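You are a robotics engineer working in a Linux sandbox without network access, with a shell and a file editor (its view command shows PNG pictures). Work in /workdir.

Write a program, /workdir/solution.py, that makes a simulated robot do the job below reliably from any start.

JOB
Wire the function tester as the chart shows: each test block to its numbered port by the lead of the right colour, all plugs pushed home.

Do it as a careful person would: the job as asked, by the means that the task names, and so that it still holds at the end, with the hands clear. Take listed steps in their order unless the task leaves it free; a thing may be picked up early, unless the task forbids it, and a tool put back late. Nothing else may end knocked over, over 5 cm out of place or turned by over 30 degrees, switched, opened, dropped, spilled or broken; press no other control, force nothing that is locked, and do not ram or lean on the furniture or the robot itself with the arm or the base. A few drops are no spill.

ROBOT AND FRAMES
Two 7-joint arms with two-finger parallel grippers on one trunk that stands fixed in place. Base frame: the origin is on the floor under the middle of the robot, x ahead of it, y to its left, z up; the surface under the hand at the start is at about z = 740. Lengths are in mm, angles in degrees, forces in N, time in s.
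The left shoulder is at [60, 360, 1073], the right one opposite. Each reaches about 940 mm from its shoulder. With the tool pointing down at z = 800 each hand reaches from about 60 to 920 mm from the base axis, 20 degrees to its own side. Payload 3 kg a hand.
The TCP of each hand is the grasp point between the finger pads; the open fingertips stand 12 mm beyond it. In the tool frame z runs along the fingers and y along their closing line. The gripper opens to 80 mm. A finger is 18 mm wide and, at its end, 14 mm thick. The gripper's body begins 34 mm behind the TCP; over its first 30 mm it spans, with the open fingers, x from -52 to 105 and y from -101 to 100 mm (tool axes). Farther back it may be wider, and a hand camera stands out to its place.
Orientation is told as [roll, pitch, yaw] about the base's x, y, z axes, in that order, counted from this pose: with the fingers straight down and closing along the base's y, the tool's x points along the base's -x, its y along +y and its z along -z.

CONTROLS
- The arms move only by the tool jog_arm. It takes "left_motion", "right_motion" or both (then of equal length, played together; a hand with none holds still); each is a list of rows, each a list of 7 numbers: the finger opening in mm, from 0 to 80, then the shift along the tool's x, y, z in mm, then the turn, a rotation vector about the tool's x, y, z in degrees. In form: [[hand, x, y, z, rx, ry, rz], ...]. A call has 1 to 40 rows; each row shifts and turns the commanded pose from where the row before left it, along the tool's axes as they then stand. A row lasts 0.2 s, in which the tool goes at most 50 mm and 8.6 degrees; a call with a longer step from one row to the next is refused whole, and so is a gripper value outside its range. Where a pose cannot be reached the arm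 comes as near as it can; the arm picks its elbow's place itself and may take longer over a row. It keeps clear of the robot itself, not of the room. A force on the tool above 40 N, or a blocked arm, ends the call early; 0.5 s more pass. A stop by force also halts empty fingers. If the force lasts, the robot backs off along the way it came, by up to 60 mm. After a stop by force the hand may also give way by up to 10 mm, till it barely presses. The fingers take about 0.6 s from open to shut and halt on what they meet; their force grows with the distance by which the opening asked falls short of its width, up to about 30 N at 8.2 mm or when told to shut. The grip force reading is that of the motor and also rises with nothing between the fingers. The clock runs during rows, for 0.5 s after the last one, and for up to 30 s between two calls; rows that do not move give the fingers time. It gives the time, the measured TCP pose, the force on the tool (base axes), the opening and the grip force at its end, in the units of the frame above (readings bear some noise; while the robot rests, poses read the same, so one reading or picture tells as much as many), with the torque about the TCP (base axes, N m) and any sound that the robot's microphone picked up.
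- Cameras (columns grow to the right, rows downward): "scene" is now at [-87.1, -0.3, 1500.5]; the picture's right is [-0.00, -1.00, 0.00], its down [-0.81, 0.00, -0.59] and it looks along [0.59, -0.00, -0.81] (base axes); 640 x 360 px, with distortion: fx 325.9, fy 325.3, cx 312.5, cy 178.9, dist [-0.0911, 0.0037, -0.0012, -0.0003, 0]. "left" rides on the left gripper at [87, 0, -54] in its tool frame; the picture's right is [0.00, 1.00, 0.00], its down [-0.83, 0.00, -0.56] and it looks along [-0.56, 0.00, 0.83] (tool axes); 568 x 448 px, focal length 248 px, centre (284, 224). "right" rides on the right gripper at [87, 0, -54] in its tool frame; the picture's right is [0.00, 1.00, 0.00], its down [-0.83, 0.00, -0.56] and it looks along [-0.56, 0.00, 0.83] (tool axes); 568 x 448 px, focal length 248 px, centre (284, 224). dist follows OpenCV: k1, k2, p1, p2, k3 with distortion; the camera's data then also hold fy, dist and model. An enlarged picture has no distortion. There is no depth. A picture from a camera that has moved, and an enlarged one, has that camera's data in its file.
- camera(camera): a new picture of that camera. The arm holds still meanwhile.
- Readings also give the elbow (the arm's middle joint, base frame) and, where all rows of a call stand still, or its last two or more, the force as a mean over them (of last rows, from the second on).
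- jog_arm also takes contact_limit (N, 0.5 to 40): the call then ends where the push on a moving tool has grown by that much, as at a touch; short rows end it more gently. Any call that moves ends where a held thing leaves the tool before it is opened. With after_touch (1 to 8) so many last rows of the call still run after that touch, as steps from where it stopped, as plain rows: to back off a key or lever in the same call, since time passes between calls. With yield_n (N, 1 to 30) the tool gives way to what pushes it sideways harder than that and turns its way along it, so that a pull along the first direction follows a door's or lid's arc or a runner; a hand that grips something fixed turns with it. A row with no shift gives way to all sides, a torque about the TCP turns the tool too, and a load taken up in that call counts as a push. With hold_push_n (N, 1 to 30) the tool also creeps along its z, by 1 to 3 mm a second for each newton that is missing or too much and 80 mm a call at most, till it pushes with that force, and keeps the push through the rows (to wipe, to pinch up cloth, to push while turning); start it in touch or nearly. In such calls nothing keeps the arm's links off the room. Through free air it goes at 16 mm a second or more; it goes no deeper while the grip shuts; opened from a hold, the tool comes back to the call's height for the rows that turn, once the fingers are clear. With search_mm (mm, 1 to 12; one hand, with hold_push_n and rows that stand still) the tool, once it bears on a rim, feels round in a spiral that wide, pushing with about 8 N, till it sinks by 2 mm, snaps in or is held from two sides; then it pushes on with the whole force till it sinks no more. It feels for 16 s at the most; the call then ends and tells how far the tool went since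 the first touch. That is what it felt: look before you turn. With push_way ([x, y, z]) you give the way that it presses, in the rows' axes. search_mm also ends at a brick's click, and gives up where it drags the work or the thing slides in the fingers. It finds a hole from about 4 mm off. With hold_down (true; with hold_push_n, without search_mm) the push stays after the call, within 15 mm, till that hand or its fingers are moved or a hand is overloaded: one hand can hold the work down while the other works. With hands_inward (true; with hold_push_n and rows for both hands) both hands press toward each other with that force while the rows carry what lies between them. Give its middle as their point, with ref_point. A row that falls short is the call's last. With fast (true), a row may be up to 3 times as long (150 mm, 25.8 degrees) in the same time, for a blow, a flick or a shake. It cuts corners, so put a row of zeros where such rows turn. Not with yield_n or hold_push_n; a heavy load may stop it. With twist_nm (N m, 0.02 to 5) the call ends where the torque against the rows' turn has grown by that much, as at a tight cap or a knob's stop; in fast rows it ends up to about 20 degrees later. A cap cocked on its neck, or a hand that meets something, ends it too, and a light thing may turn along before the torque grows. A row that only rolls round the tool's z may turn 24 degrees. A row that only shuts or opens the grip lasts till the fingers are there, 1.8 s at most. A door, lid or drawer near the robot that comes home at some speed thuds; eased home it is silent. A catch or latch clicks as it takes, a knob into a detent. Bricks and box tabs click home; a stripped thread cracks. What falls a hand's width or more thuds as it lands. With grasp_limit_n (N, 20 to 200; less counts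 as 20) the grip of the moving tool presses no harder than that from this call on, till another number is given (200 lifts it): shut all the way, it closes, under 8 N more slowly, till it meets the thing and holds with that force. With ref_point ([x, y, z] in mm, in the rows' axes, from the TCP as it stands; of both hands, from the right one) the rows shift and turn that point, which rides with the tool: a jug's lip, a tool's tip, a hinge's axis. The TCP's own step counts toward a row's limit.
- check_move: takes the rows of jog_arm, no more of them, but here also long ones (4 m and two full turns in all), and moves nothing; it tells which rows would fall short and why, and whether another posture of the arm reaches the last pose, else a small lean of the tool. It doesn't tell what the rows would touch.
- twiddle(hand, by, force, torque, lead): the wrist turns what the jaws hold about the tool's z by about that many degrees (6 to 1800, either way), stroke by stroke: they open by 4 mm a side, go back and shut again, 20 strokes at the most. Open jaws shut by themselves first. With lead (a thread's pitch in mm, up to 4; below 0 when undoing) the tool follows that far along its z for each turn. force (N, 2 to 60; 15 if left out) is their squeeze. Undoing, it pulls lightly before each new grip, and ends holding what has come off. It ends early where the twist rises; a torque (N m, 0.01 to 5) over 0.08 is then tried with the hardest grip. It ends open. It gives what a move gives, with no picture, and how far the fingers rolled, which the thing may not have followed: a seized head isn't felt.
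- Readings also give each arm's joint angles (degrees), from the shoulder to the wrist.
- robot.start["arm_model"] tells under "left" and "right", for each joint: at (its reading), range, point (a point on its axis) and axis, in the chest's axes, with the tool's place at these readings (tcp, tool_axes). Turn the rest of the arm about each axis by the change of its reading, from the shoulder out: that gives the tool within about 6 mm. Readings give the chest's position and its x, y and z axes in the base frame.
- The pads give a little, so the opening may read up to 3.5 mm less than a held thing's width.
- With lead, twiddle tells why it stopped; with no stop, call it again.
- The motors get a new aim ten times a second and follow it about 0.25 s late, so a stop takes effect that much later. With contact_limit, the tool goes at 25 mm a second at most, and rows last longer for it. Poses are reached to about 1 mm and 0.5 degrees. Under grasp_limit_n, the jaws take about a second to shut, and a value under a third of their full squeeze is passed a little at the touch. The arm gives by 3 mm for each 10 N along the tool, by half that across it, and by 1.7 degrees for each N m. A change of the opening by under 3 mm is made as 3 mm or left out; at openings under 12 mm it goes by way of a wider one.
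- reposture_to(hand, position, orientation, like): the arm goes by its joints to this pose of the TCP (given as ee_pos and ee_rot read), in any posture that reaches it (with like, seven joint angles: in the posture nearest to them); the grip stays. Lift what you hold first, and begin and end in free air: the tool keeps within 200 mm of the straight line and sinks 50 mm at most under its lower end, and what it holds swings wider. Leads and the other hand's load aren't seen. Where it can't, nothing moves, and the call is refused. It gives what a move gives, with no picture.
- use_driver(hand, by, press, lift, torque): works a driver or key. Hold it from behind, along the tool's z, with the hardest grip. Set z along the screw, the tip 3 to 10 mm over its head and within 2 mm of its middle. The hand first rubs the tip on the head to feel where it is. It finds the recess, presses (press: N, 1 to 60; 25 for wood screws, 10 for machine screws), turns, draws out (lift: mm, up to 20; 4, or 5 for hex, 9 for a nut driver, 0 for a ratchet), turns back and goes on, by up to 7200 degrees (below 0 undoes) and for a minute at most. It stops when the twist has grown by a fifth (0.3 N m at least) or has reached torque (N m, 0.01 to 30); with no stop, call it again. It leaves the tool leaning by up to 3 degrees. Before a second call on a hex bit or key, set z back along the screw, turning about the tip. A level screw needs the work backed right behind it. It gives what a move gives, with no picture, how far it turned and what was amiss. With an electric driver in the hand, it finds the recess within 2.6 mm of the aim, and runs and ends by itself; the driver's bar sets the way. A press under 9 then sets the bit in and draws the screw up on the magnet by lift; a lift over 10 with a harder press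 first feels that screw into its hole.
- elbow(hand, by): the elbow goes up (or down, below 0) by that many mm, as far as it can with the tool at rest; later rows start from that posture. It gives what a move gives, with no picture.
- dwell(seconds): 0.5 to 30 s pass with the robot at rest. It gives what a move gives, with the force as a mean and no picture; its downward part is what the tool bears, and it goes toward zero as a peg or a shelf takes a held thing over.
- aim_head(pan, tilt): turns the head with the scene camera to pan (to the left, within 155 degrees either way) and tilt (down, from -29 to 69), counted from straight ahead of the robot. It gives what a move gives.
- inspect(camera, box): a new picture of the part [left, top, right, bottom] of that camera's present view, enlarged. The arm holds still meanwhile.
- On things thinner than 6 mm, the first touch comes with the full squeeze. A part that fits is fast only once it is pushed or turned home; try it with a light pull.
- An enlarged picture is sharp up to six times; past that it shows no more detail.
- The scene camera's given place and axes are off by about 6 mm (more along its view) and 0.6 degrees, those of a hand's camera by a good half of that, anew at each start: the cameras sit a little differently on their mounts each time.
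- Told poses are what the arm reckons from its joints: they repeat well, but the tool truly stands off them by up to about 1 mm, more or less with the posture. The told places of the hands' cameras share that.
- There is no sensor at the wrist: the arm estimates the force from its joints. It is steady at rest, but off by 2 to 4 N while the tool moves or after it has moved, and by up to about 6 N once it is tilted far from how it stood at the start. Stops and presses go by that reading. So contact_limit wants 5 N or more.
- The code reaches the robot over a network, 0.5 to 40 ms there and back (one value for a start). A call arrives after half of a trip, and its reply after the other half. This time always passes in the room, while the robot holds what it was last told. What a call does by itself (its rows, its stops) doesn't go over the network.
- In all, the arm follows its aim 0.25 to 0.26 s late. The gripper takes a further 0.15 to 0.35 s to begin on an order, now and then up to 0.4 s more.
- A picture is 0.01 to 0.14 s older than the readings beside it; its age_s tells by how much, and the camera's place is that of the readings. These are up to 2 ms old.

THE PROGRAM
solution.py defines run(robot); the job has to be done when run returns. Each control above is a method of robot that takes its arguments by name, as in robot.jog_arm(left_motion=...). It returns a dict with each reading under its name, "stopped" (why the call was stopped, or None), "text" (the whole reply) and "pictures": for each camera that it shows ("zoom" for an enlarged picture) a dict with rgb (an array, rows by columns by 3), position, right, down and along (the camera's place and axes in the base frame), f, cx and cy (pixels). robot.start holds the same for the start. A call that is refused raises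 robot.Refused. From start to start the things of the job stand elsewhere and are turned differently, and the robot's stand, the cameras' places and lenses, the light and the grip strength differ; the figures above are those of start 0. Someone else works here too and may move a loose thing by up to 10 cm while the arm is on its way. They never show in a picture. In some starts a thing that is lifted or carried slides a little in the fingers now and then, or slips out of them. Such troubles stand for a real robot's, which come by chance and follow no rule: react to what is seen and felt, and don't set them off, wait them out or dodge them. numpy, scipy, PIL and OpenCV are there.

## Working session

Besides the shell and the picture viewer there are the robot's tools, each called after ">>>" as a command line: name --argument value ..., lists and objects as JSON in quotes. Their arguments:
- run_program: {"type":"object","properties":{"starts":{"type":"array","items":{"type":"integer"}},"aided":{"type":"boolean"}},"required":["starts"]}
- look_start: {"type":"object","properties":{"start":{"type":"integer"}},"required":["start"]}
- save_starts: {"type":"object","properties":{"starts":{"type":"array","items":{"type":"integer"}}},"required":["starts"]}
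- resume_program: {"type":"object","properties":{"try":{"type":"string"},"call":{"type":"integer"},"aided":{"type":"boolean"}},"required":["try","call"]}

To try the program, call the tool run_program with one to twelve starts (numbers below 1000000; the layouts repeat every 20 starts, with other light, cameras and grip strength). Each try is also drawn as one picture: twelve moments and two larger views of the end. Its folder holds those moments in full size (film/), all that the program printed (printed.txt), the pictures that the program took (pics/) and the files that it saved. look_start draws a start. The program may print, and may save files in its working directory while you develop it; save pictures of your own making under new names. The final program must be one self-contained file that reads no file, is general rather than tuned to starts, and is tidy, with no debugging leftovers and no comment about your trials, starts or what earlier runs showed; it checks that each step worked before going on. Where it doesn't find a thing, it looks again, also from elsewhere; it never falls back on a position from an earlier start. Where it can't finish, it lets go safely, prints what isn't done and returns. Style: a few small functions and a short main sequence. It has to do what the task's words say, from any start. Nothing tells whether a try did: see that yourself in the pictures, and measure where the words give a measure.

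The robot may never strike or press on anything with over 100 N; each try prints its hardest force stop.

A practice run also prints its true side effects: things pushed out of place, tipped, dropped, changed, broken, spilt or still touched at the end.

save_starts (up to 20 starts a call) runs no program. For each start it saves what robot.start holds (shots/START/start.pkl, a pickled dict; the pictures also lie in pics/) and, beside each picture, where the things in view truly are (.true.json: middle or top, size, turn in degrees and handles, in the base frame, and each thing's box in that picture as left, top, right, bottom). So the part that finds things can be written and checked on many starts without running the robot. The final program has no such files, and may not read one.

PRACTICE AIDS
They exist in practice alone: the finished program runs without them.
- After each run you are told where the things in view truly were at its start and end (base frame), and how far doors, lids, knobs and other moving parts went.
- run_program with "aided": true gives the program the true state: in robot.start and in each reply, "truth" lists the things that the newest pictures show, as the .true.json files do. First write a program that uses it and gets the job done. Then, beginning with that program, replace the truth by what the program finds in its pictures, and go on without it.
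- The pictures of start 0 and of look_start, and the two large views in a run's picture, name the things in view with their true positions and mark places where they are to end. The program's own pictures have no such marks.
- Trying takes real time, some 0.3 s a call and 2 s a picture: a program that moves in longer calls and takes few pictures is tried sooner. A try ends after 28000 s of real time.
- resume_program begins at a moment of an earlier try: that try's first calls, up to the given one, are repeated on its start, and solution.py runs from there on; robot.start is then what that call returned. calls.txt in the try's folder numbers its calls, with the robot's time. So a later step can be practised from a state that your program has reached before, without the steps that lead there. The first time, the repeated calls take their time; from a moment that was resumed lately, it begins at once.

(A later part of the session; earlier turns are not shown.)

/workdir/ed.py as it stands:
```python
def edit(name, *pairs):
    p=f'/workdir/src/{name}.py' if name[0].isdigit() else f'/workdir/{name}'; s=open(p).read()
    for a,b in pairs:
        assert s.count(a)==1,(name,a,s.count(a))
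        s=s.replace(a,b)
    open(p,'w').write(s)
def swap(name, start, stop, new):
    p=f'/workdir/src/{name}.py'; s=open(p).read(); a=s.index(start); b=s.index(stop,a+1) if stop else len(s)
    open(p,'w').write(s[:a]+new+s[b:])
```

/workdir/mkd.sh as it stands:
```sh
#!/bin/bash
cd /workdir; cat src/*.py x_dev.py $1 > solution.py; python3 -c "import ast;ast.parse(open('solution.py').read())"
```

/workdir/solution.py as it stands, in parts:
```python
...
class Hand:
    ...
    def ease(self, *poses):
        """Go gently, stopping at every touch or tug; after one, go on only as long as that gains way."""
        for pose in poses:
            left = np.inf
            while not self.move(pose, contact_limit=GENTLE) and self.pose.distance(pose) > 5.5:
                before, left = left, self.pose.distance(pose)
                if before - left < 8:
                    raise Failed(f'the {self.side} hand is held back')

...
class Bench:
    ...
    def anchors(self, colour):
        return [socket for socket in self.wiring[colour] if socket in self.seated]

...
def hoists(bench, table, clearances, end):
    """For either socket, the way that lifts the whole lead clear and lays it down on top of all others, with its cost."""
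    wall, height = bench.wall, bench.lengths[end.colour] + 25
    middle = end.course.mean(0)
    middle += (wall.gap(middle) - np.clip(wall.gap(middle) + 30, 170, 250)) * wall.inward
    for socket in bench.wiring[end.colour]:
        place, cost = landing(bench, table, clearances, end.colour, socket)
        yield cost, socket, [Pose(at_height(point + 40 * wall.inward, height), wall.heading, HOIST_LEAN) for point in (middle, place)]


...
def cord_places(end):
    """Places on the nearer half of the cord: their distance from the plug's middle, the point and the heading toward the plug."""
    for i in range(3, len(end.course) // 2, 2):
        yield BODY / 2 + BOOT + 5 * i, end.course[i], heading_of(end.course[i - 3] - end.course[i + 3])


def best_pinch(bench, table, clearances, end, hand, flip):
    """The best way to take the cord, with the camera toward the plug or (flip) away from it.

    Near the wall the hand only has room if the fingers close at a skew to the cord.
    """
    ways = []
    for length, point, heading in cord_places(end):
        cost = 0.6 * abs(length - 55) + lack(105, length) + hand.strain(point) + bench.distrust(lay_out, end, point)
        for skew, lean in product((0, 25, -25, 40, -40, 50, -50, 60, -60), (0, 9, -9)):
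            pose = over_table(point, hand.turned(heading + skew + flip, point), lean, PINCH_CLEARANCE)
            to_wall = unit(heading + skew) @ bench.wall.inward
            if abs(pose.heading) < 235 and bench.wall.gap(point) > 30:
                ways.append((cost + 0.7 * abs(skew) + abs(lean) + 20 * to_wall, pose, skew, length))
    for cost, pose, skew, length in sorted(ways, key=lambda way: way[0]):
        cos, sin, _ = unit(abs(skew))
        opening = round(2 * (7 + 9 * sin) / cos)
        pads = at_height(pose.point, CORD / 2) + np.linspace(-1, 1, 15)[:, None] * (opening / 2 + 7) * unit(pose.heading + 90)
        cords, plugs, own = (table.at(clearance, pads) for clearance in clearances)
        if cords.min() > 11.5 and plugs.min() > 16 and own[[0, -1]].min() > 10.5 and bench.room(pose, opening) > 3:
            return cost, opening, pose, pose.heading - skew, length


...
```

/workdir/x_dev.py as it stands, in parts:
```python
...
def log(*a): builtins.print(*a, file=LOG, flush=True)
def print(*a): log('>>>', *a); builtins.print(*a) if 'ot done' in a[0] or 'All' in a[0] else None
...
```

```bash
cd /workdir && cat src/60_map.py src/65_held.py x_dev.py sm.py
```

```text
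# ---------------------------------------------------------------- what lies on the table

@dataclass
class Plug:
    """A plug lying on the table: the middle of its body and the heading of its pin."""
    point: np.ndarray
    heading: float


class Map:
    """The leads on a level sheet with 1 mm pixels, as seen from `eye`."""

    def __init__(self, sheet, rgb, valid, eye, wall):
        self.sheet, self.rgb, self.valid, self.eye = sheet, rgb, valid, eye
        self.places = sheet.points[::8, ::8].reshape(-1, 3)
        self.inside = ndimage.distance_transform_edt(np.pad(valid, 1))[1:-1, 1:-1]
        rgb = cv2.GaussianBlur(rgb, (0, 0), 0.7) + 1
        small = cv2.resize(rgb, None, fx=0.25, fy=0.25, interpolation=cv2.INTER_AREA)
        ground = cv2.resize(cv2.medianBlur(np.uint8(small.clip(1, 255)), 17), rgb.shape[1::-1])
        in_front = wall.gap(sheet.points) > 3
        self.labels = colour_labels(rgb, np.median(rgb[valid & in_front], axis=0))
        light, warmth = (rgb / ground).min(-1) - 1, (rgb / ground) @ [1, 0, -1]
        white = (light > 0.2) & (light > 0.3 * cv2.dilate(light, np.ones((5, 5))))
        shaded = ndimage.binary_dilation(white, iterations=7) & ~ndimage.binary_dilation(self.labels >= 0, iterations=5)
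        self.labels[(self.labels < 0) & (white | shaded & (warmth > 0.065)) & in_front] = COLOURS.index('white')
        self.labels[~valid] = -1
        for index in range(len(COLOURS)):
            parts, _ = ndimage.label(self.labels == index)
            self.labels[(parts > 0) & (np.bincount(parts.ravel())[parts] < 40)] = -1

    def pixel(self, points):
        """Where the points show on the sheet."""
        rays = points - self.eye
        return self.sheet.pixel(self.eye + rays * (self.sheet.origin[2] - self.eye[2]) / rays[..., 2:])

    def at(self, image, points):
        u, v = np.moveaxis(self.pixel(points), -1, 0)
        return ndimage.map_coordinates(image, [v, u], order=1, mode='nearest')

    def own(self, colour):
        return self.labels == COLOURS.index(colour)

    def evidence(self, colour):
        """1 where the lead shows, -1 on the bare table, and between them where it may be covered."""
        return np.float32(np.where(self.own(colour), 1, np.where((self.labels < 0) & self.valid, -1, -0.1)))

    def clearances(self, colour, courses=()):
        """Three pictures of distances: to any other lead, also where it runs hidden; to their plugs; and to this lead."""
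        others = [np.uint8(self.own(other)) for other in COLOURS if other != colour]
        plugs = [cv2.morphologyEx(mask, cv2.MORPH_OPEN, cv2.getStructuringElement(cv2.MORPH_ELLIPSE, (11, 11))) for mask in others]
        cv2.polylines(others[0], [np.int32(self.pixel(course)) for course in courses], False, 1)
        return [cv2.distanceTransform(np.uint8(sum(masks) == 0), cv2.DIST_L2, 5).clip(0, 500)
                for masks in (others, plugs, [self.own(colour)])]

    def likeness(self, evidence, point, heading):
        """How well the outline of a plug with its boot covers the lead's colour (1 at best)."""
        ahead, aside = unit(heading), unit(heading + 90)
        body = [point + a * BODY / 2 * ahead + b * THICK / 2 * aside + c * THICK / 2 * UP
                for a in (-1, 1) for b in (-1, 1) for c in (-1, 1)]
        boot = [point - a * ahead + b * w * aside for a, w in ((BODY / 2, 4), (BODY / 2 + BOOT + 8, 2)) for b in (-1, 1)]
        middle = np.round(self.pixel(point))
        outline = np.zeros((81, 81), np.uint8)
        for corners in (body, boot):
            pixels = np.int32(16 * (self.pixel(np.array(corners)) - middle + 40))
            cv2.fillConvexPoly(outline, cv2.convexHull(pixels), 255, cv2.LINE_AA, 4)
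        return (cv2.getRectSubPix(evidence, (81, 81), tuple(middle)) * outline).sum() / outline.sum()

    def plugs(self, colour):
        """The plugs of that colour, the clearest first."""
        evidence = self.evidence(colour)
        density = cv2.GaussianBlur(np.float32(self.own(colour)), (0, 0), 6)
        fits = []
        for peak in np.argwhere((density > 0.45) & (density == ndimage.maximum_filter(density, 15))):
            below = self.sheet.place(peak[::-1])
            start = self.eye + (below - self.eye) * (TABLE + THICK / 2 - self.eye[2]) / (below[2] - self.eye[2])

            def misfit(x):
                return -self.likeness(evidence, start + [x[0], x[1], 0], x[2])
            x = descend(misfit, min(([0.0, 0.0, heading] for heading in range(0, 360, 10)), key=misfit), [2, 2, 8], 0.001)
            fits.append((misfit(x), Plug(start + [*x[:2], 0], wrap(x[2]))))
        found = []
        for misfit, plug in sorted(fits, key=lambda fit: fit[0]):
            if misfit < -0.25 and all(apart(plug.point, other.point) > THICK for other in found):
                found.append(plug)
        return found

    def trace(self, colour, point):
        """Follow a cord from that point to its far end, also under other leads; its course as points 5 mm apart."""
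        off = cv2.distanceTransform(np.uint8(~self.own(colour)), cv2.DIST_L2, 5)
        covered = cv2.dilate(self.evidence(colour), np.ones((7, 7))) > -1
        nodes = 2 * np.argwhere((off < np.where(covered, 40, 6))[::2, ::2])[:, ::-1]
        toll = 1 / (cv2.GaussianBlur(np.float32(self.own(colour)), (0, 0), 2)[nodes[:, 1], nodes[:, 0]] + 0.1)
        a, b = KDTree(nodes).query_pairs(3, output_type='ndarray').T
        graph = coo_matrix((apart(nodes[a], nodes[b]) * (toll[a] + toll[b]), (a, b)), (len(nodes),) * 2)
        far, before = csgraph.dijkstra(graph, False, apart(nodes, self.pixel(point)).argmin(), True)
        path = [np.where(np.isfinite(far) & (toll < 2), far, 0).argmax()]
        while before[path[-1]] >= 0:
            path.append(before[path[-1]])
        course = ndimage.uniform_filter1d(self.sheet.place(nodes[path[::-1]]), 5, axis=0, mode='nearest')
        run = np.cumsum([0, *apart(course[1:], course[:-1])])
        return np.column_stack([np.interp(np.arange(0, run[-1] + 1, 5), run, axis) for axis in course.T])

    def lying_on(self, course):
        """The colours that show along that course."""
        return {colour for colour in COLOURS if self.at(np.float32(self.own(colour)), course).max() > 0.9}

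    def empty(self, sockets):
        """The numbers of the sockets whose holes show."""
        dots = dark_dots(self.rgb, self.sheet.step)
        return {number for number, pixel in enumerate(self.pixel(sockets)) if (apart(dots, [*pixel, 0]) < 5).any()}

    def cord_near(self, colour, point, heading, eye):
        """Where the cord is that showed at that point from `eye`: off to that heading or, if raised, nearer the eye."""
        aside, up = (grid.ravel() for grid in np.meshgrid(np.arange(-16, 16.1, 0.5), np.arange(0, 31, 2)))
        point = at_height(point, CORD / 2)
        places = point + np.outer(aside, unit(heading)) + np.outer(up, (eye - point) / (eye - point)[2])
        strength = self.at(cv2.GaussianBlur(self.evidence(colour), (0, 0), 2), places) - 0.008 * abs(aside) - 0.005 * up
        if strength.max() < -0.2:
            raise Failed(f'the {colour} cord is no longer there')
        return places[strength.argmax()]


def table_top(rgb):
    """Which pixels of a plan view show the table: as far from its middle as its grey prevails."""
    smooth = cv2.blur(rgb, (3, 3)) + 1.0
    tint = smooth / smooth.sum(-1, keepdims=True)
    height, width = rgb.shape[:2]
    rows, columns = slice(height // 3, 2 * height // 3), slice(width // 3, 2 * width // 3)
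    grey = np.median(smooth[rows, columns], (0, 1))
    vote = ((np.linalg.norm(tint - grey / grey.sum(), axis=-1) < 0.035) & (smooth.sum(-1) > 0.4 * grey.sum())) - 0.5
    down, across = np.cumsum(vote[:, columns].mean(1)), np.cumsum(vote[rows].mean(0))
    top = np.zeros((height, width), bool)
    top[:down.argmax() - 4, across.argmin() + 5:across.argmax() - 4] = True
    return top


def survey(head, hands, wall):
    """The map of the table in front of the wall, from the head; the hands are parked."""
    eye = head.look().position
    sheet = plan_sheet(at_height(wall.middle - 136 * wall.inward, CORD / 2), wall.heading, (1280, 408))
    rgb = head.scan(sheet, 3)
    valid = table_top(rgb)
    rays = (sheet.points - eye) / np.linalg.norm(sheet.points - eye, axis=-1, keepdims=True)
    for hand in hands:
        for along in (-90, -30, 30):
            valid &= np.linalg.norm(np.cross(rays, hand.shoulder + [0, along * hand.sign, 0] - eye), axis=-1) > 72
    return Map(sheet, rgb, valid, eye, wall)


# ---------------------------------------------------------------- the plug in the hand

@lru_cache
def plug_parts(roll):
    """Points on the body, boot, cord and pin of a plug that points along x, and whether each has the lead's colour."""
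    def rod(*rings):
        return np.array([[along, *(radius * unit(turn)[:2])] for along, radius in rings for turn in range(0, 360, 30)])

    half = np.array([BODY, THICK - 0.6, THICK - 0.6]) / 2
    body = np.vstack([corner * (half - cut) for corner in product((-1, 1), repeat=3) for cut in 1.6 * (1 - np.eye(3))])
    return [(Rotation.from_euler('x', roll, degrees=True).apply(body), 255), (rod((-half[0], 4.6), (-half[0] - BOOT, 2.9)), 255),
            (rod((-half[0], 2.3), (-70, 2.3)), 255), (rod((half[0], 2.5), (half[0] + PIN - 1, 2.5)), 0)]


def held_evidence(picture, pose):
    """1 where the picture shows the tint of the plug in a hand with that pose, -1 where it does not.

    The tint is counted from the table's, so that even a white plug in the hand's shadow has one.
    """
    rgb = cv2.GaussianBlur(np.float32(picture.rgb), (0, 0), 1.3) + 1
    saturation = cv2.cvtColor(rgb[:120], cv2.COLOR_RGB2HSV)[..., 1]
    tint = rgb / np.median(rgb[:120][saturation < np.percentile(saturation, 25) + 0.08], axis=0)
    tint -= tint.mean(-1, keepdims=True)
    u, v = picture.project(pose.point + 5 * unit(pose.heading) - 3 * UP).astype(int)
    own = np.median(tint[v - 25:v + 25, u - 25:u + 25], (0, 1))
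    share = tint @ own / (own @ own + 1e-6)
    evidence = np.float32(np.where(share < 3, np.clip(3 * (share - 0.52), -1, 1), -1))
    evidence[int(picture.project(pose.point - 26 * unit(pose.heading) - 8 * UP)[1]):] = 0
    return evidence


def fit_held(picture, pose, roll):
    """Where the root of the held plug's pin is in the tool frame, and the lean of the hand that makes the plug level."""
    evidence, frame = held_evidence(picture, pose), np.array([unit(pose.heading), unit(pose.heading + 90), UP])

    def misfit(x):
        outline, pitch = np.zeros(evidence.shape, np.uint8), Rotation.from_euler('y', -x[3], degrees=True)
        for points, shade in plug_parts(roll):
            pixels = picture.project(pose.point + (x[:3] + pitch.apply(points)) @ frame) - 0.5
            cv2.fillConvexPoly(outline, cv2.convexHull(np.int32(16 * pixels)), shade, cv2.LINE_AA, 4)
        return -np.vdot(np.float32(outline), evidence) / 255

    ahead, _, up, pitch = min((descend(misfit, [5, 0, -8, pitch], [3, 1.5, 3, 10], 3) for pitch in (-25, 0, 20)), key=misfit)
    cos, sin, _ = unit(pitch)
    return [ahead + BODY / 2 * cos, 0, up + BODY / 2 * sin] @ frame @ pose.axes, pose.lean - pitch

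# ======== development hooks
import pickle, time, builtins
np.set_printoptions(precision=1, suppress=True, linewidth=220)
LOG = open('log.txt', 'w')
def log(*a): builtins.print(*a, file=LOG, flush=True)
def print(*a): log('>>>', *a); builtins.print(*a) if 'ot done' in a[0] or 'All' in a[0] else None
def save(name, rgb): cv2.imwrite(name + '.jpg', np.uint8(np.clip(rgb, 0, 255))[:, :, ::-1], [1, 92])
S = dict(n=0, calls=0)
_jog = Hand.jog
def held(hand, r):
    ps = [t for t in r.get('truth', []) if t['name'].endswith(' plug') and np.linalg.norm(np.array(t['centre']) - hand.pose.point) < 30]
    if not ps or hand.opening > 0: return ''
    t = min(ps, key=lambda t: np.linalg.norm(np.array(t['centre']) - hand.pose.point)); d = np.array(t['centre']) - hand.pose.point
    return f"HELD {t['name'][0]} {d @ unit(hand.pose.heading):.1f} {d @ unit(hand.pose.heading + 90):.1f} {d[2]:.1f} t{t['tilt']}"
def jog(self, rows, **o):
    r = _jog(self, rows, **o)
    extra = [l for l in r['text'].split('\n') if any(k in l for k in ('heard', 'first touch', 'search', 'felt'))]
    log(f"   {r['clock']:.0f}s", self.side[0], len(rows), {k: v for k, v in o.items() if k != 'push_way'} or '', self.pose.point - [0, 0, TABLE], round(self.pose.heading), round(self.pose.lean), 'w', self.width, 'F', self.force, self.joints.astype(int), (r['stopped'] or '').replace('the force on the tool ', '')[:60], *extra, held(self, r))
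    return r
Hand.jog = jog
_reaches = Hand.reaches
def reaches(self, *poses):
    rows = [row for row, _ in self.route(poses, 150.0, 30.0)]
    ok = _reaches(self, *poses)
    if not ok: log('  unreach', self.side, *[f'{p.point.round()}{p.heading:.0f}' for p in poses[1:]], self.robot.check_move(**{f'{self.side}_motion': rows})['text'][:260])
    return ok
Hand.reaches = reaches
_init = Map.__init__
def init(self, sheet, rgb, valid, eye, wall):
    _init(self, sheet, rgb, valid, eye, wall)
    if rgb.shape[1] < 200:
        pal = np.array([[255,40,40],[255,230,0],[0,200,0],[40,90,255],[255,255,255],[70,70,70]])
        save(f"h{S['n']:02d}", cv2.resize(np.hstack([rgb, np.float32(pal[self.labels])]), None, fx=2, fy=2))
Map.__init__ = init
_next = next_step
def next_step(bench, table, hands):
    S['n'] += 1; t = time.time(); im = np.uint8(table.rgb).copy()
    pickle.dump(dict(rgb=im.copy(), valid=np.packbits(table.valid), eye=table.eye, sockets=bench.wall.sockets, seated=set(bench.seated), origin=table.sheet.origin), open(f"m{S['n']:02d}.pkl", 'wb'))
    step = _next(bench, table, hands)
    if not step: save(f"m{S['n']:02d}", im); log('NOSTEP', S['n']); return
    S['c'] = step.end.colour
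    P = lambda p: tuple(int(v) for v in table.sheet.pixel(p))
    for pose, c in ((step.pose, (255, 0, 255)), (step.path[-1], (0, 255, 255)), *[(p.shifted(-40 * bench.wall.inward), (255, 140, 0)) for p in step.path[1:-2]]):
        w = (step.opening / 2 + 14) * pose.axes[:, 1]
        cv2.line(im, P(pose.point - w), P(pose.point + w), c, 2); cv2.line(im, P(pose.point), P(pose.point + 15 * unit(pose.heading)), c, 1)
    cv2.putText(im, f"{S['n']} {step.action.__name__} {step.end.colour}", (90, 370), 0, 0.9, (255, 255, 0), 2)
    save(f"m{S['n']:02d}", im)
    log(f"STEP {S['n']}", step.action.__name__, step.end.colour, step.socket if step.socket is not None else '-', step.hand.side, 'cost', round(step.cost), 'open', step.opening, step.pose.point - [0, 0, TABLE], round(step.pose.heading), step.pose.lean, '->', step.path[-1].point - [0, 0, TABLE], round(step.path[-1].heading), 'L', bench.lengths[step.end.colour], 'gap', round(bench.wall.gap(step.pose.point)), f'{time.time() - t:.1f}s')
    return step
_survey = survey
def survey(head, hands, wall):
    t = _survey(head, hands, wall); save('end', t.rgb)
    tr = head.robot.camera(camera='scene').get('truth', []) if 'truth' in head.robot.start else []
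    g = {int(apart(wall.sockets, p['centre']).argmin()): round(float(wall.gap(np.array(p['centre']))), 1) for p in tr if p['name'].endswith(' plug') and abs(p['centre'][2] - 780) < 3 and wall.gap(np.array(p['centre'])) < 25}
    log('  empty', sorted(t.empty(wall.sockets)), 'GAPS', dict(sorted(g.items()))); return t
_fit = fit_held
def fit_held(picture, pose, roll):
    root, level = _fit(picture, pose, roll); w = pose.axes @ root; pitch = pose.lean - level; c, s, _ = unit(pitch)
    S['f'] = S.get('f', 0) + 1; im = picture.rgb.copy(); cv2.circle(im, tuple(int(v) for v in picture.project(pose.point + w)), 4, (255, 0, 255), -1)
    save(f"f{S['n']:02d}_{S['f']:02d}", im)
    log(f"  FIT {S['c'][0]} {w @ unit(pose.heading) - 13.5 * c:.1f} {w[2] - 13.5 * s:.1f} t{90 + pitch:.1f} roll {roll}"); return root, level
_pa = press_again
def press_again(bench, hand, socket, rocking):
    log('PRESS', socket); _pa(bench, hand, socket, rocking)
_pg = plug_gap
def plug_gap(bench, hand, socket):
    S['n'] += 1; g = _pg(bench, hand, socket); w = bench.wall
    ps = [t for t in hand.reply.get('truth', []) if t['name'].endswith(' plug') and np.linalg.norm(np.array(t['centre']) - w.sockets[socket]) < 30]
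    log('GAP', socket, bench.colour(socket), hand.side, g, *[(round(float(w.gap(np.array(p['centre']))), 1), p['tilt']) for p in ps]); return g
import sys,re
# one line per run: steps with their troubles
for d in sys.argv[1:]:
    out=[]
    for s in open(f'/workdir/runs/{d}/log.txt').read().split('\nSTEP ')[1:]:
        s=s.split('\nPRESS')[0]
        h=s.split('\n')[0].split(); t=f"{h[0]}:{'A' if h[1]=='plug_anew' else h[1][0].upper()}{h[2][0]}{h[3]}{h[4][0]}"
        n=s.count("{'contact_limit': 23}")
        if h[1]=='plug_in' and re.search(r'19\.9\]',s.split('\n')[0]): t+='s'
        if n>1: t+=f'x{n}'
        if 'pop' in s: t+='*POP'
        if 'thud' in s: t+='*THUD'
        if 'passed its limit' in s: t+='*40N'
        m=re.search(r'>>> Trying otherwise: (.*)',s)
        if m:
            w=m.group(1); t+='!'+('stop' if 'did not get' in w else 'hold' if 'not hold' in w else 'held' if 'held back' in w else 'askew' if 'askew' in w else 'snap' if 'snap' in w else 'gone' if 'no longer' in w else 'rest' if 'came to rest' in w else 'free' if 'lie free' in w else w)
        out.append(t)
    print(d,' '.join(out)); print()
```

```bash
cd /workdir && grep -h "contact_limit': 7" runs/022_start*/log.txt | grep -v "\] *$" | grep -iv "HELD .* t[0-9.]*$" | head -5; echo; grep -h "contact_limit': 7" runs/022_start*/log.txt | grep -E "touch|grown|limit of|push" | cut -c1-220 | head -70
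```

```text
   188s r 2 {'contact_limit': 7} [381.7 -76.1  16.5] -90 0 w 3.0 F [-1.   0.2  1.5] [ 34  23   4 147 -12   9 -39] stopped in row 2 (right hand): changed by as much as was ask 
   208s r 9 {'contact_limit': 7} [ 384.2 -142.5   26.2] -94 15 w 19.5 F [-0.7  0.8  0.3] [ 21  20  11 147 -37  26 -18] stopped in row 8 (right hand): changed by as much as was ask 
   227s r 9 {'contact_limit': 7} [ 384.4 -142.4   27.2] -94 15 w 19.8 F [1.3 0.3 2.6] [ 21  19  11 147 -37  27 -18] stopped in row 8 (right hand): changed by as much as was ask 
   100s l 2 {'contact_limit': 7} [441.8 183.6  16.4] 0 35 w 0.0 F [ 1.4 -0.4  0.4] [ -10   26   31  146 -138   32  -29] stopped in row 2 (left hand): changed by as much as was aske 
   456s r 9 {'contact_limit': 7} [328.  -83.1  16.4] 12 0 w 14.4 F [ 1.1 -1.2  0.9] [  55   20   -4  154   20    4 -161] stopped in row 9 (right hand): changed by as much as was ask 
```

```bash
cd /workdir && for r in 402 404 415 500; do echo == $r; grep -E "^STEP|stopped in|>>>" runs/022_start$r/log.txt | grep -v "contact_limit': 23" | sed -E 's/\[ *-?[0-9]+ +-?[0-9]+ +-?[0-9]+ +-?[0-9]+ +-?[0-9]+ +-?[0-9]+ +-?[0-9]+\]//; s/changed by as much as was ask.*  *//' | cut -c1-170 | grep -B1 "stopped" | grep -v '^--'; done | head -90
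```

```text
== 402
== 404
== 415
STEP 5 lay_out yellow - right cost 81 open 43 [434. -36.  13.] -127 0 -> [381.5 -75.7  16. ] -90 L 375 gap 87 1.0s
   188s r 2 {'contact_limit': 7} [381.7 -76.1  16.5] -90 0 w 3.0 F [-1.   0.2  1.5]  stopped in row 2 (right hand): 
STEP 6 plug_in yellow 2 right cost 131 open 20 [ 383.7 -143.9   19.9] -95 15.0 -> [503.7 265.6  48. ] 0 L 375 gap 138 0.8s
   208s r 9 {'contact_limit': 7} [ 384.2 -142.5   26.2] -94 15 w 19.5 F [-0.7  0.8  0.3]  stopped in row 8 (right hand): 
STEP 7 plug_in yellow 2 right cost 731 open 20 [ 383.6 -144.1   19.9] -95 15.0 -> [503.7 265.6  48. ] 0 L 375 gap 138 0.7s
   227s r 9 {'contact_limit': 7} [ 384.4 -142.4   27.2] -94 15 w 19.8 F [1.3 0.3 2.6]  stopped in row 8 (right hand): 
STEP 19 plug_in green 5 left cost 115 open 20 [ 357.6 -179.4   19.9] -67 15.0 -> [504.2  70.   48. ] 0 L 435 gap 164 0.4s
   910s l 5 {'contact_limit': 7} [ 358.3 -178.2  146.2] -67 15 w 14.2 F [-0.2  1.2 -2.2]  stopped in row 4 (left hand): t92
== 500
STEP 2 rake yellow - left cost 269 open 0 [501.2 183.2  16. ] 0 35 -> [435.2 183.   16. ] 0 L 380 gap 19 1.1s
   100s l 2 {'contact_limit': 7} [441.8 183.6  16.4] 0 35 w 0.0 F [ 1.4 -0.4  0.4]  stopped in row 2 (left hand): 
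STEP 7 plug_in white 7 right cost 94 open 20 [300.6 -34.4  19.9] 67 15.0 -> [504.1 -69.3  48. ] 0 L 450 gap 220 0.9s
   345s r 2 {'contact_limit': 7} [391.6 -69.9  22.2] 0 15 w 13.9 F [ 0.5 -1.1 -0.5]  stopped in row 2 (right hand): t93
STEP 10 lay_out white - right cost 62 open 14 [339.1 -71.7  13. ] 11 0 -> [344.4 -79.8  16. ] 61 L 450 gap 182 0.8s
   456s r 9 {'contact_limit': 7} [328.  -83.1  16.4] 12 0 w 14.4 F [ 1.1 -1.2  0.9]  stopped in row 9 (right hand): 
STEP 21 lay_out white - left cost 135 open 14 [ 327.6 -140.6   13. ] 62 0 -> [ 365.5 -205.1   16. ] 90 L 450 gap 194 0.8s
   970s l 9 {'contact_limit': 7} [ 316.7 -136.4   15.5] 62 0 w 13.7 F [-0.2  0.8  1.5]  stopped in row 9 (left hand): 
STEP 22 lay_out white - left cost 323 open 33 [ 322.1 -229.3   13. ] 86 0 -> [ 366.1 -377.1   16. ] 90 L 450 gap 200 0.8s
   1005s l 4 {'contact_limit': 7} [ 349.6 -216.7  162. ] 89 0 w 2.9 F [ 3.9 -2.2 -3.9]  stopped in row 3 (left hand): 
   1007s l 2 {'contact_limit': 7} [ 357.4 -212.5  177. ] 89 0 w 2.9 F [ 4.4 -3.1 -5.1]  stopped in row 1 (left hand): 
   1008s l 1 {'contact_limit': 7} [ 363.  -210.6  184.6] 90 0 w 2.4 F [ 5.5 -3.1 -5.8]  stopped in row 1 (left hand): 
STEP 25 lay_out white - left cost 843 open 14 [ 318.6 -232.7   13. ] 99 0 -> [ 349.9 -315.2   16. ] 90 L 450 gap 203 0.7s
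   1192s l 3 {'contact_limit': 7} [ 344.  -189.1  163.3] 92 0 w 3.1 F [ 2.8 -2.7 -2.6]  stopped in row 3 (left hand): 
   1194s l 1 {'contact_limit': 7} [ 348.5 -184.9  169.9] 92 0 w 3.1 F [ 3.4 -4.6 -3.2]  stopped in row 1 (left hand): 
   1195s l 1 {'contact_limit': 7} [ 349.6 -181.   177. ] 92 0 w 3.1 F [-0.1 -0.7  1.3]  stopped in row 1 (left hand): 
STEP 31 lay_out white - right cost 731 open 59 [ 315.2 -103.2   13. ] 27 0 -> [ 325.3 -151.2   16. ] 90 L 450 gap 206 0.7s
   1574s r 9 {'contact_limit': 7} [ 313.5 -104.    15.6] 28 0 w 58.8 F [ 0.9 -0.4  3.3]  stopped in row 9 (right hand): 
STEP 34 plug_in blue 1 left cost 107 open 20 [ 333.4 -189.2   19.9] -60 15.0 -> [502.8 310.3  48. ] 0 L 555 gap 188 0.7s
   1754s l 9 {'contact_limit': 7} [ 331.4 -189.4   28.3] -62 15 w 19.7 F [-0.6 -0.4  2.1]  stopped in row 6 (left hand): 
```

```bash
cd /workdir && cat > t_f.py <<'E'
import re,sys,glob,numpy as np
F=[]
for f in glob.glob('runs/%s_start*/log.txt'%sys.argv[1]):
    for l in open(f):
        m=re.search(r"\] (-?\d+) (-?\d+) w [\d.]+ F \[([^\]]*)\]",l)
        if m and "'contact_limit': 7" in l and 'stopped' not in l:
            F.append((int(m.group(2)),np.linalg.norm([float(v) for v in m.group(3).split()]),l))
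for lo,hi in((-40,5),(5,25),(25,60)):
    v=np.array([b for a,b,l in F if lo<=a<hi]); print(lo,hi,len(v),np.percentile(v,[50,90,99,100]).round(1))
for a,b,l in sorted(F,key=lambda t:-t[1])[:8]: print(l[:170].rstrip())
E
python3 t_f.py 022; grep -A14 "^STEP 7 " runs/022_start415/log.txt | cut -c1-200;  grep -A25 "^STEP 19 " runs/022_start415/log.txt | cut -c1-200
```

```text
-40 5 152 [1.4 3.1 5.3 6.8]
5 25 406 [1.5 2.9 3.9 4.4]
25 60 68 [1.7 2.6 4.1 5.7]
   239s l 2 {'contact_limit': 7} [339.2 213.7  17. ] 90 0 w 2.2 F [ 0.4 -2.1  6.5] [ 28  16   0 166   1  -3 -62]
   1980s l 3 {'contact_limit': 7} [ 294.9 -199.9  165. ] 90 0 w 2.6 F [ 4.2 -2.8 -3. ] [ 43  24  24 114 -14  44 -12]
   100s l 1 {'contact_limit': 7} [437.3 183.3  15.8] 0 35 w 0.0 F [ 5.  -0.1  2.8] [  -9   26   31  147 -138   33  -29]
   236s l 4 {'contact_limit': 7} [342.5 222.2  90.8] 90 0 w 2.2 F [ 3.2 -3.5 -0.1] [ 27  -4  -1 171   0  12 -64]
   1120s l 2 {'contact_limit': 7} [503.9  24.4  48.1] 0 15 w 28.2 F [-3.4  0.8  2.6] [ 155  -56 -118  124  -91   50  -83]
   902s l 9 {'contact_limit': 7} [ 355.6 -177.2   20.3] -65 15 w 19.8 F [-3.6 -0.1  2.4] [  54   39    4  120  -11    5 -175]
   430s l 1 {'contact_limit': 7} [ 376.6 -189.1   29. ] -85 15 w 28.2 F [-3.5  1.7  1.6] [  36   42   20  114  -23   13 -192]
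   992s l 1 {'contact_limit': 7} [ 313.4 -185.6   28. ] -93 15 w 27.5 F [-4.1  0.5  0.5] [  37   40   22  121  -29   10 -190]
STEP 7 plug_in yellow 2 right cost 731 open 20 [ 383.6 -144.1   19.9] -95 15.0 -> [503.7 265.6  48. ] 0 L 375 gap 138 0.7s
   221s r 13  [ 380.9 -143.5   88.9] -95 15 w 19.5 F [-1.   0.7  0.2] [ 18   8  16 150 -24  34 -27]  
   223s r 1 {'contact_limit': 7} [ 383.1 -143.7   64.2] -94 15 w 19.5 F [-0.4  2.2  1. ] [ 19  12  14 149 -30  31 -24]  
   225s r 1 {'contact_limit': 7} [ 382.3 -142.4   33.1] -94 15 w 19.5 F [-0.9  1.1  0.5] [ 21  18  12 147 -36  27 -19]  
   227s r 9 {'contact_limit': 7} [ 384.4 -142.4   27.2] -94 15 w 19.8 F [1.3 0.3 2.6] [ 21  19  11 147 -37  27 -18] stopped in row 8 (right hand): changed by as much as was ask 
>>> Trying otherwise: the right hand came to rest on something.
   228s r 3  [ 382.8 -142.3   26.7] -94 15 w 27.8 F [0.2 0.6 1. ] [ 21  19  11 147 -37  27 -18]  
   229s r 2  [ 382.8 -142.4   52. ] -94 15 w 27.8 F [-1.7  0.8  0.4] [ 19  15  14 148 -32  29 -22]  
   231s r 3  [ 382.8 -142.4   51.9] -94 15 w 79.8 F [-1.7  0.9  0.4] [ 19  15  14 148 -32  29 -22]  
   233s r 5  [ 382.9 -142.5  150.5] -94 15 w 79.8 F [-1.4  0.9 -0.2] [ 18  -2  19 151 -15  42 -36]  
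   236s r 12  [ 378.5 -540.7  319.4] -180 0 w 79.8 F [-1.3  1.1 -0.4] [-17 -32 -11 151  -6  61 -23]  
  empty [0, 1, 2, 3, 4, 5, 6, 7, 8, 9] GAPS {}
STEP 8 plug_in red 0 left cost 120 open 28 [ 382.1 -230.4   15.4] -87 15.0 -> [503.2 455.8  48. ] 0 L 555 gap 140 1.1s
   242s l 18  [380.6 132.  229.6] 39 8 w 28.2 F [-2.4  1.   2.1] [ 29 -18   8 155  -8  41 -97]  
   246s l 18  [ 382.8 -230.4   89.4] -86 15 w 28.2 F [-3.5  0.3  2. ] [  34   40   25  108  -21   23 -194]  
STEP 19 plug_in green 5 left cost 115 open 20 [ 357.6 -179.4   19.9] -67 15.0 -> [504.2  70.   48. ] 0 L 435 gap 164 0.4s
   892s l 18  [365.1 135.  222.5] 41 9 w 19.8 F [0.3 1.2 0.6] [ 43 -20  -4 158 -15  41 -88]  
   896s l 16  [ 354.8 -179.8   88.7] -68 15 w 19.8 F [-2.6  0.4  1.2] [  49   29   10  123  -11   13 -178]  
   898s l 1 {'contact_limit': 7} [ 355.8 -177.    64.5] -65 15 w 19.8 F [-2.3  0.4  1.5] [  51   32    7  122  -12   10 -175]  
   900s l 1 {'contact_limit': 7} [ 354.6 -177.1   33.1] -65 15 w 19.8 F [-2.7  1.9  0.2] [  54   37    5  121  -10    7 -176]  
   902s l 9 {'contact_limit': 7} [ 355.6 -177.2   20.3] -65 15 w 19.8 F [-3.6 -0.1  2.4] [  54   39    4  120  -11    5 -175]  
   904s l 3  [ 355.6 -177.3   20.6] -65 15 w 14.2 F [-3.5  0.2  1.4] [  54   38    4  120  -11    5 -175]  HELD g 6.6 0.7 -12.6 t92
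   910s l 5 {'contact_limit': 7} [ 358.3 -178.2  146.2] -67 15 w 14.2 F [-0.2  1.2 -2.2] [  47   22   12  124   -7   18 -181] stopped in row 4 (left hand): changed by as much as was aske HELD g 6.4 0.
   912s l 2 {'contact_limit': 7} [ 357.2 -179.5  200.7] -68 15 w 14.2 F [-3.5  1.3 -1.1] [  45   16   15  123   -5   25 -183]  HELD g 6.2 0.5 -12.7 t92
   926s l 9 {'contact_limit': 7} [323.8  39.9 461.1] 0 35 w 14.2 F [-1.7 -2.1 -0.4] [  36  -40   20  143  -18   55 -118]  HELD g 10.2 0.2 -10.1 t111
   938s l 7 {'contact_limit': 7} [ 358.4 -232.5  460.1] 0 35 w 14.2 F [-1.6 -1.8  0.6] [ 36  13  39  91 -44  73 -93]  HELD g 10.6 0.5 -10.1 t111
   958s l 13 {'contact_limit': 7} [429.3  70.2  90. ] 0 15 w 14.2 F [-1.2  1.3  1.7] [ 12  15  20 144 -58  15 -92]  HELD g 5.7 -0.2 -13.0 t91
  FIT g 3.9 -12.8 t90.3 roll 0
   961s l 2 {'contact_limit': 7} [481.2  69.4  52.6] 0 15 w 14.2 F [-1.8  0.6  1.4] [ 13  26  16 134 -64  15 -91]  HELD g 6.8 0.6 -12.6 t91
   962s l 1 {'contact_limit': 7} [482.2  69.6  52.4] 0 14 w 14.2 F [-1.4  1.2  1.3] [ 12  26  16 134 -62  15 -93]  HELD g 6.8 0.4 -12.4 t91
   965s l 20 {'contact_limit': 23} [502.2  69.9  52.7] 0 14 w 14.2 F [-5.4  1.9  1.1] [ 10  27  18 132 -59  16 -97] stopped in row 16 (left hand): changed by as much as was ask heard: snap HELD g 5.8 
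   967s l 3  [502.5  69.8  53. ] 0 14 w 28.3 F [-4.5  1.   0.9] [ 10  27  17 132 -60  16 -96]  
   968s l 2  [502.5  70.1  78.1] 0 14 w 28.3 F [-1.3  0.5  0.3] [   8   24   21  133  -55   17 -101]  
   970s l 3  [502.7  70.2  77.5] 0 14 w 79.8 F [-1.3  0.6 -0.4] [   8   24   21  133  -55   17 -101]  
   971s l 4  [502.7  70.  150.5] 0 14 w 79.8 F [-0.8  1.7  0.3] [   0   13   31  137  -37   23 -116]  
   975s l 18  [412.5 417.7 275. ] 133 4 w 79.8 F [-1.3  0.4  0.7] [-23 -29  15 155   5  55 -60]  
   977s l 6  [379.8 541.  318.6] 180 0 w 79.8 F [-0.9  0.2  1.7] [-40 -31  10 151   6  60 -34]  
  empty [8] GAPS {0: 12.2, 1: 12.5, 2: 12.7, 3: 13.0, 4: 13.1, 5: 13.2, 6: 13.3, 7: 14.4, 9: 14.0}
STEP 20 plug_in green 8 left cost 128 open 28 [ 315.5 -187.9   15.4] -91 15.0 -> [ 504.7 -144.7   48. ] 0 L 435 gap 206 0.3s
   984s l 18  [345.4 154.  230.5] 36 8 w 27.5 F [-1.3  1.4  1.9] [ 42 -26  -4 162 -14  43 -95]  
   988s l 18  [ 315.4 -188.7   91.4] -91 15 w 27.5 F [-1.3  0.8 -0.4] [  38   30   24  124  -15   15 -198]  
```

```bash
cd /workdir && cp -r src tmp/src_v6 && cat > tmp/e.py <<'E'
import sys; sys.path.insert(0,'/workdir')
from ed import *
edit('40_hand',('''after one, go on only as long as that gains way."""''','''after one, go on only if it has passed and that gains way."""'''),
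 ("if before - left < 8:","if before - left < 8 or np.linalg.norm(self.force) > 5.5:"))
edit('70_plan',("""    for length, point, heading in cord_places(end):
        cost = 0.6 * abs(length - 55)""","""    for length, point, heading in cord_places(end):
        if length > 110 and bench.anchors(end.colour):
            break
        cost = 0.6 * abs(length - 55)"""),
 ("point + 40 * wall.inward, height)","point + 55 * wall.inward, height)"))
E
python3 tmp/e.py && sed -i 's/p.shifted(-40 \* bench/p.shifted(-55 * bench/' x_dev.py && ./mkd.sh && grep -n "55 \* wall.inward\|> 5.5\|length > 110" solution.py
```

```text
417:            while not self.move(pose, contact_limit=GENTLE) and self.pose.distance(pose) > 5.5:
419:                if before - left < 8 or np.linalg.norm(self.force) > 5.5:
870:        yield cost, socket, [Pose(at_height(point + 55 * wall.inward, height), wall.heading, HOIST_LEAN) for point in (middle, place)]
911:        if length > 110 and bench.anchors(end.colour):
```

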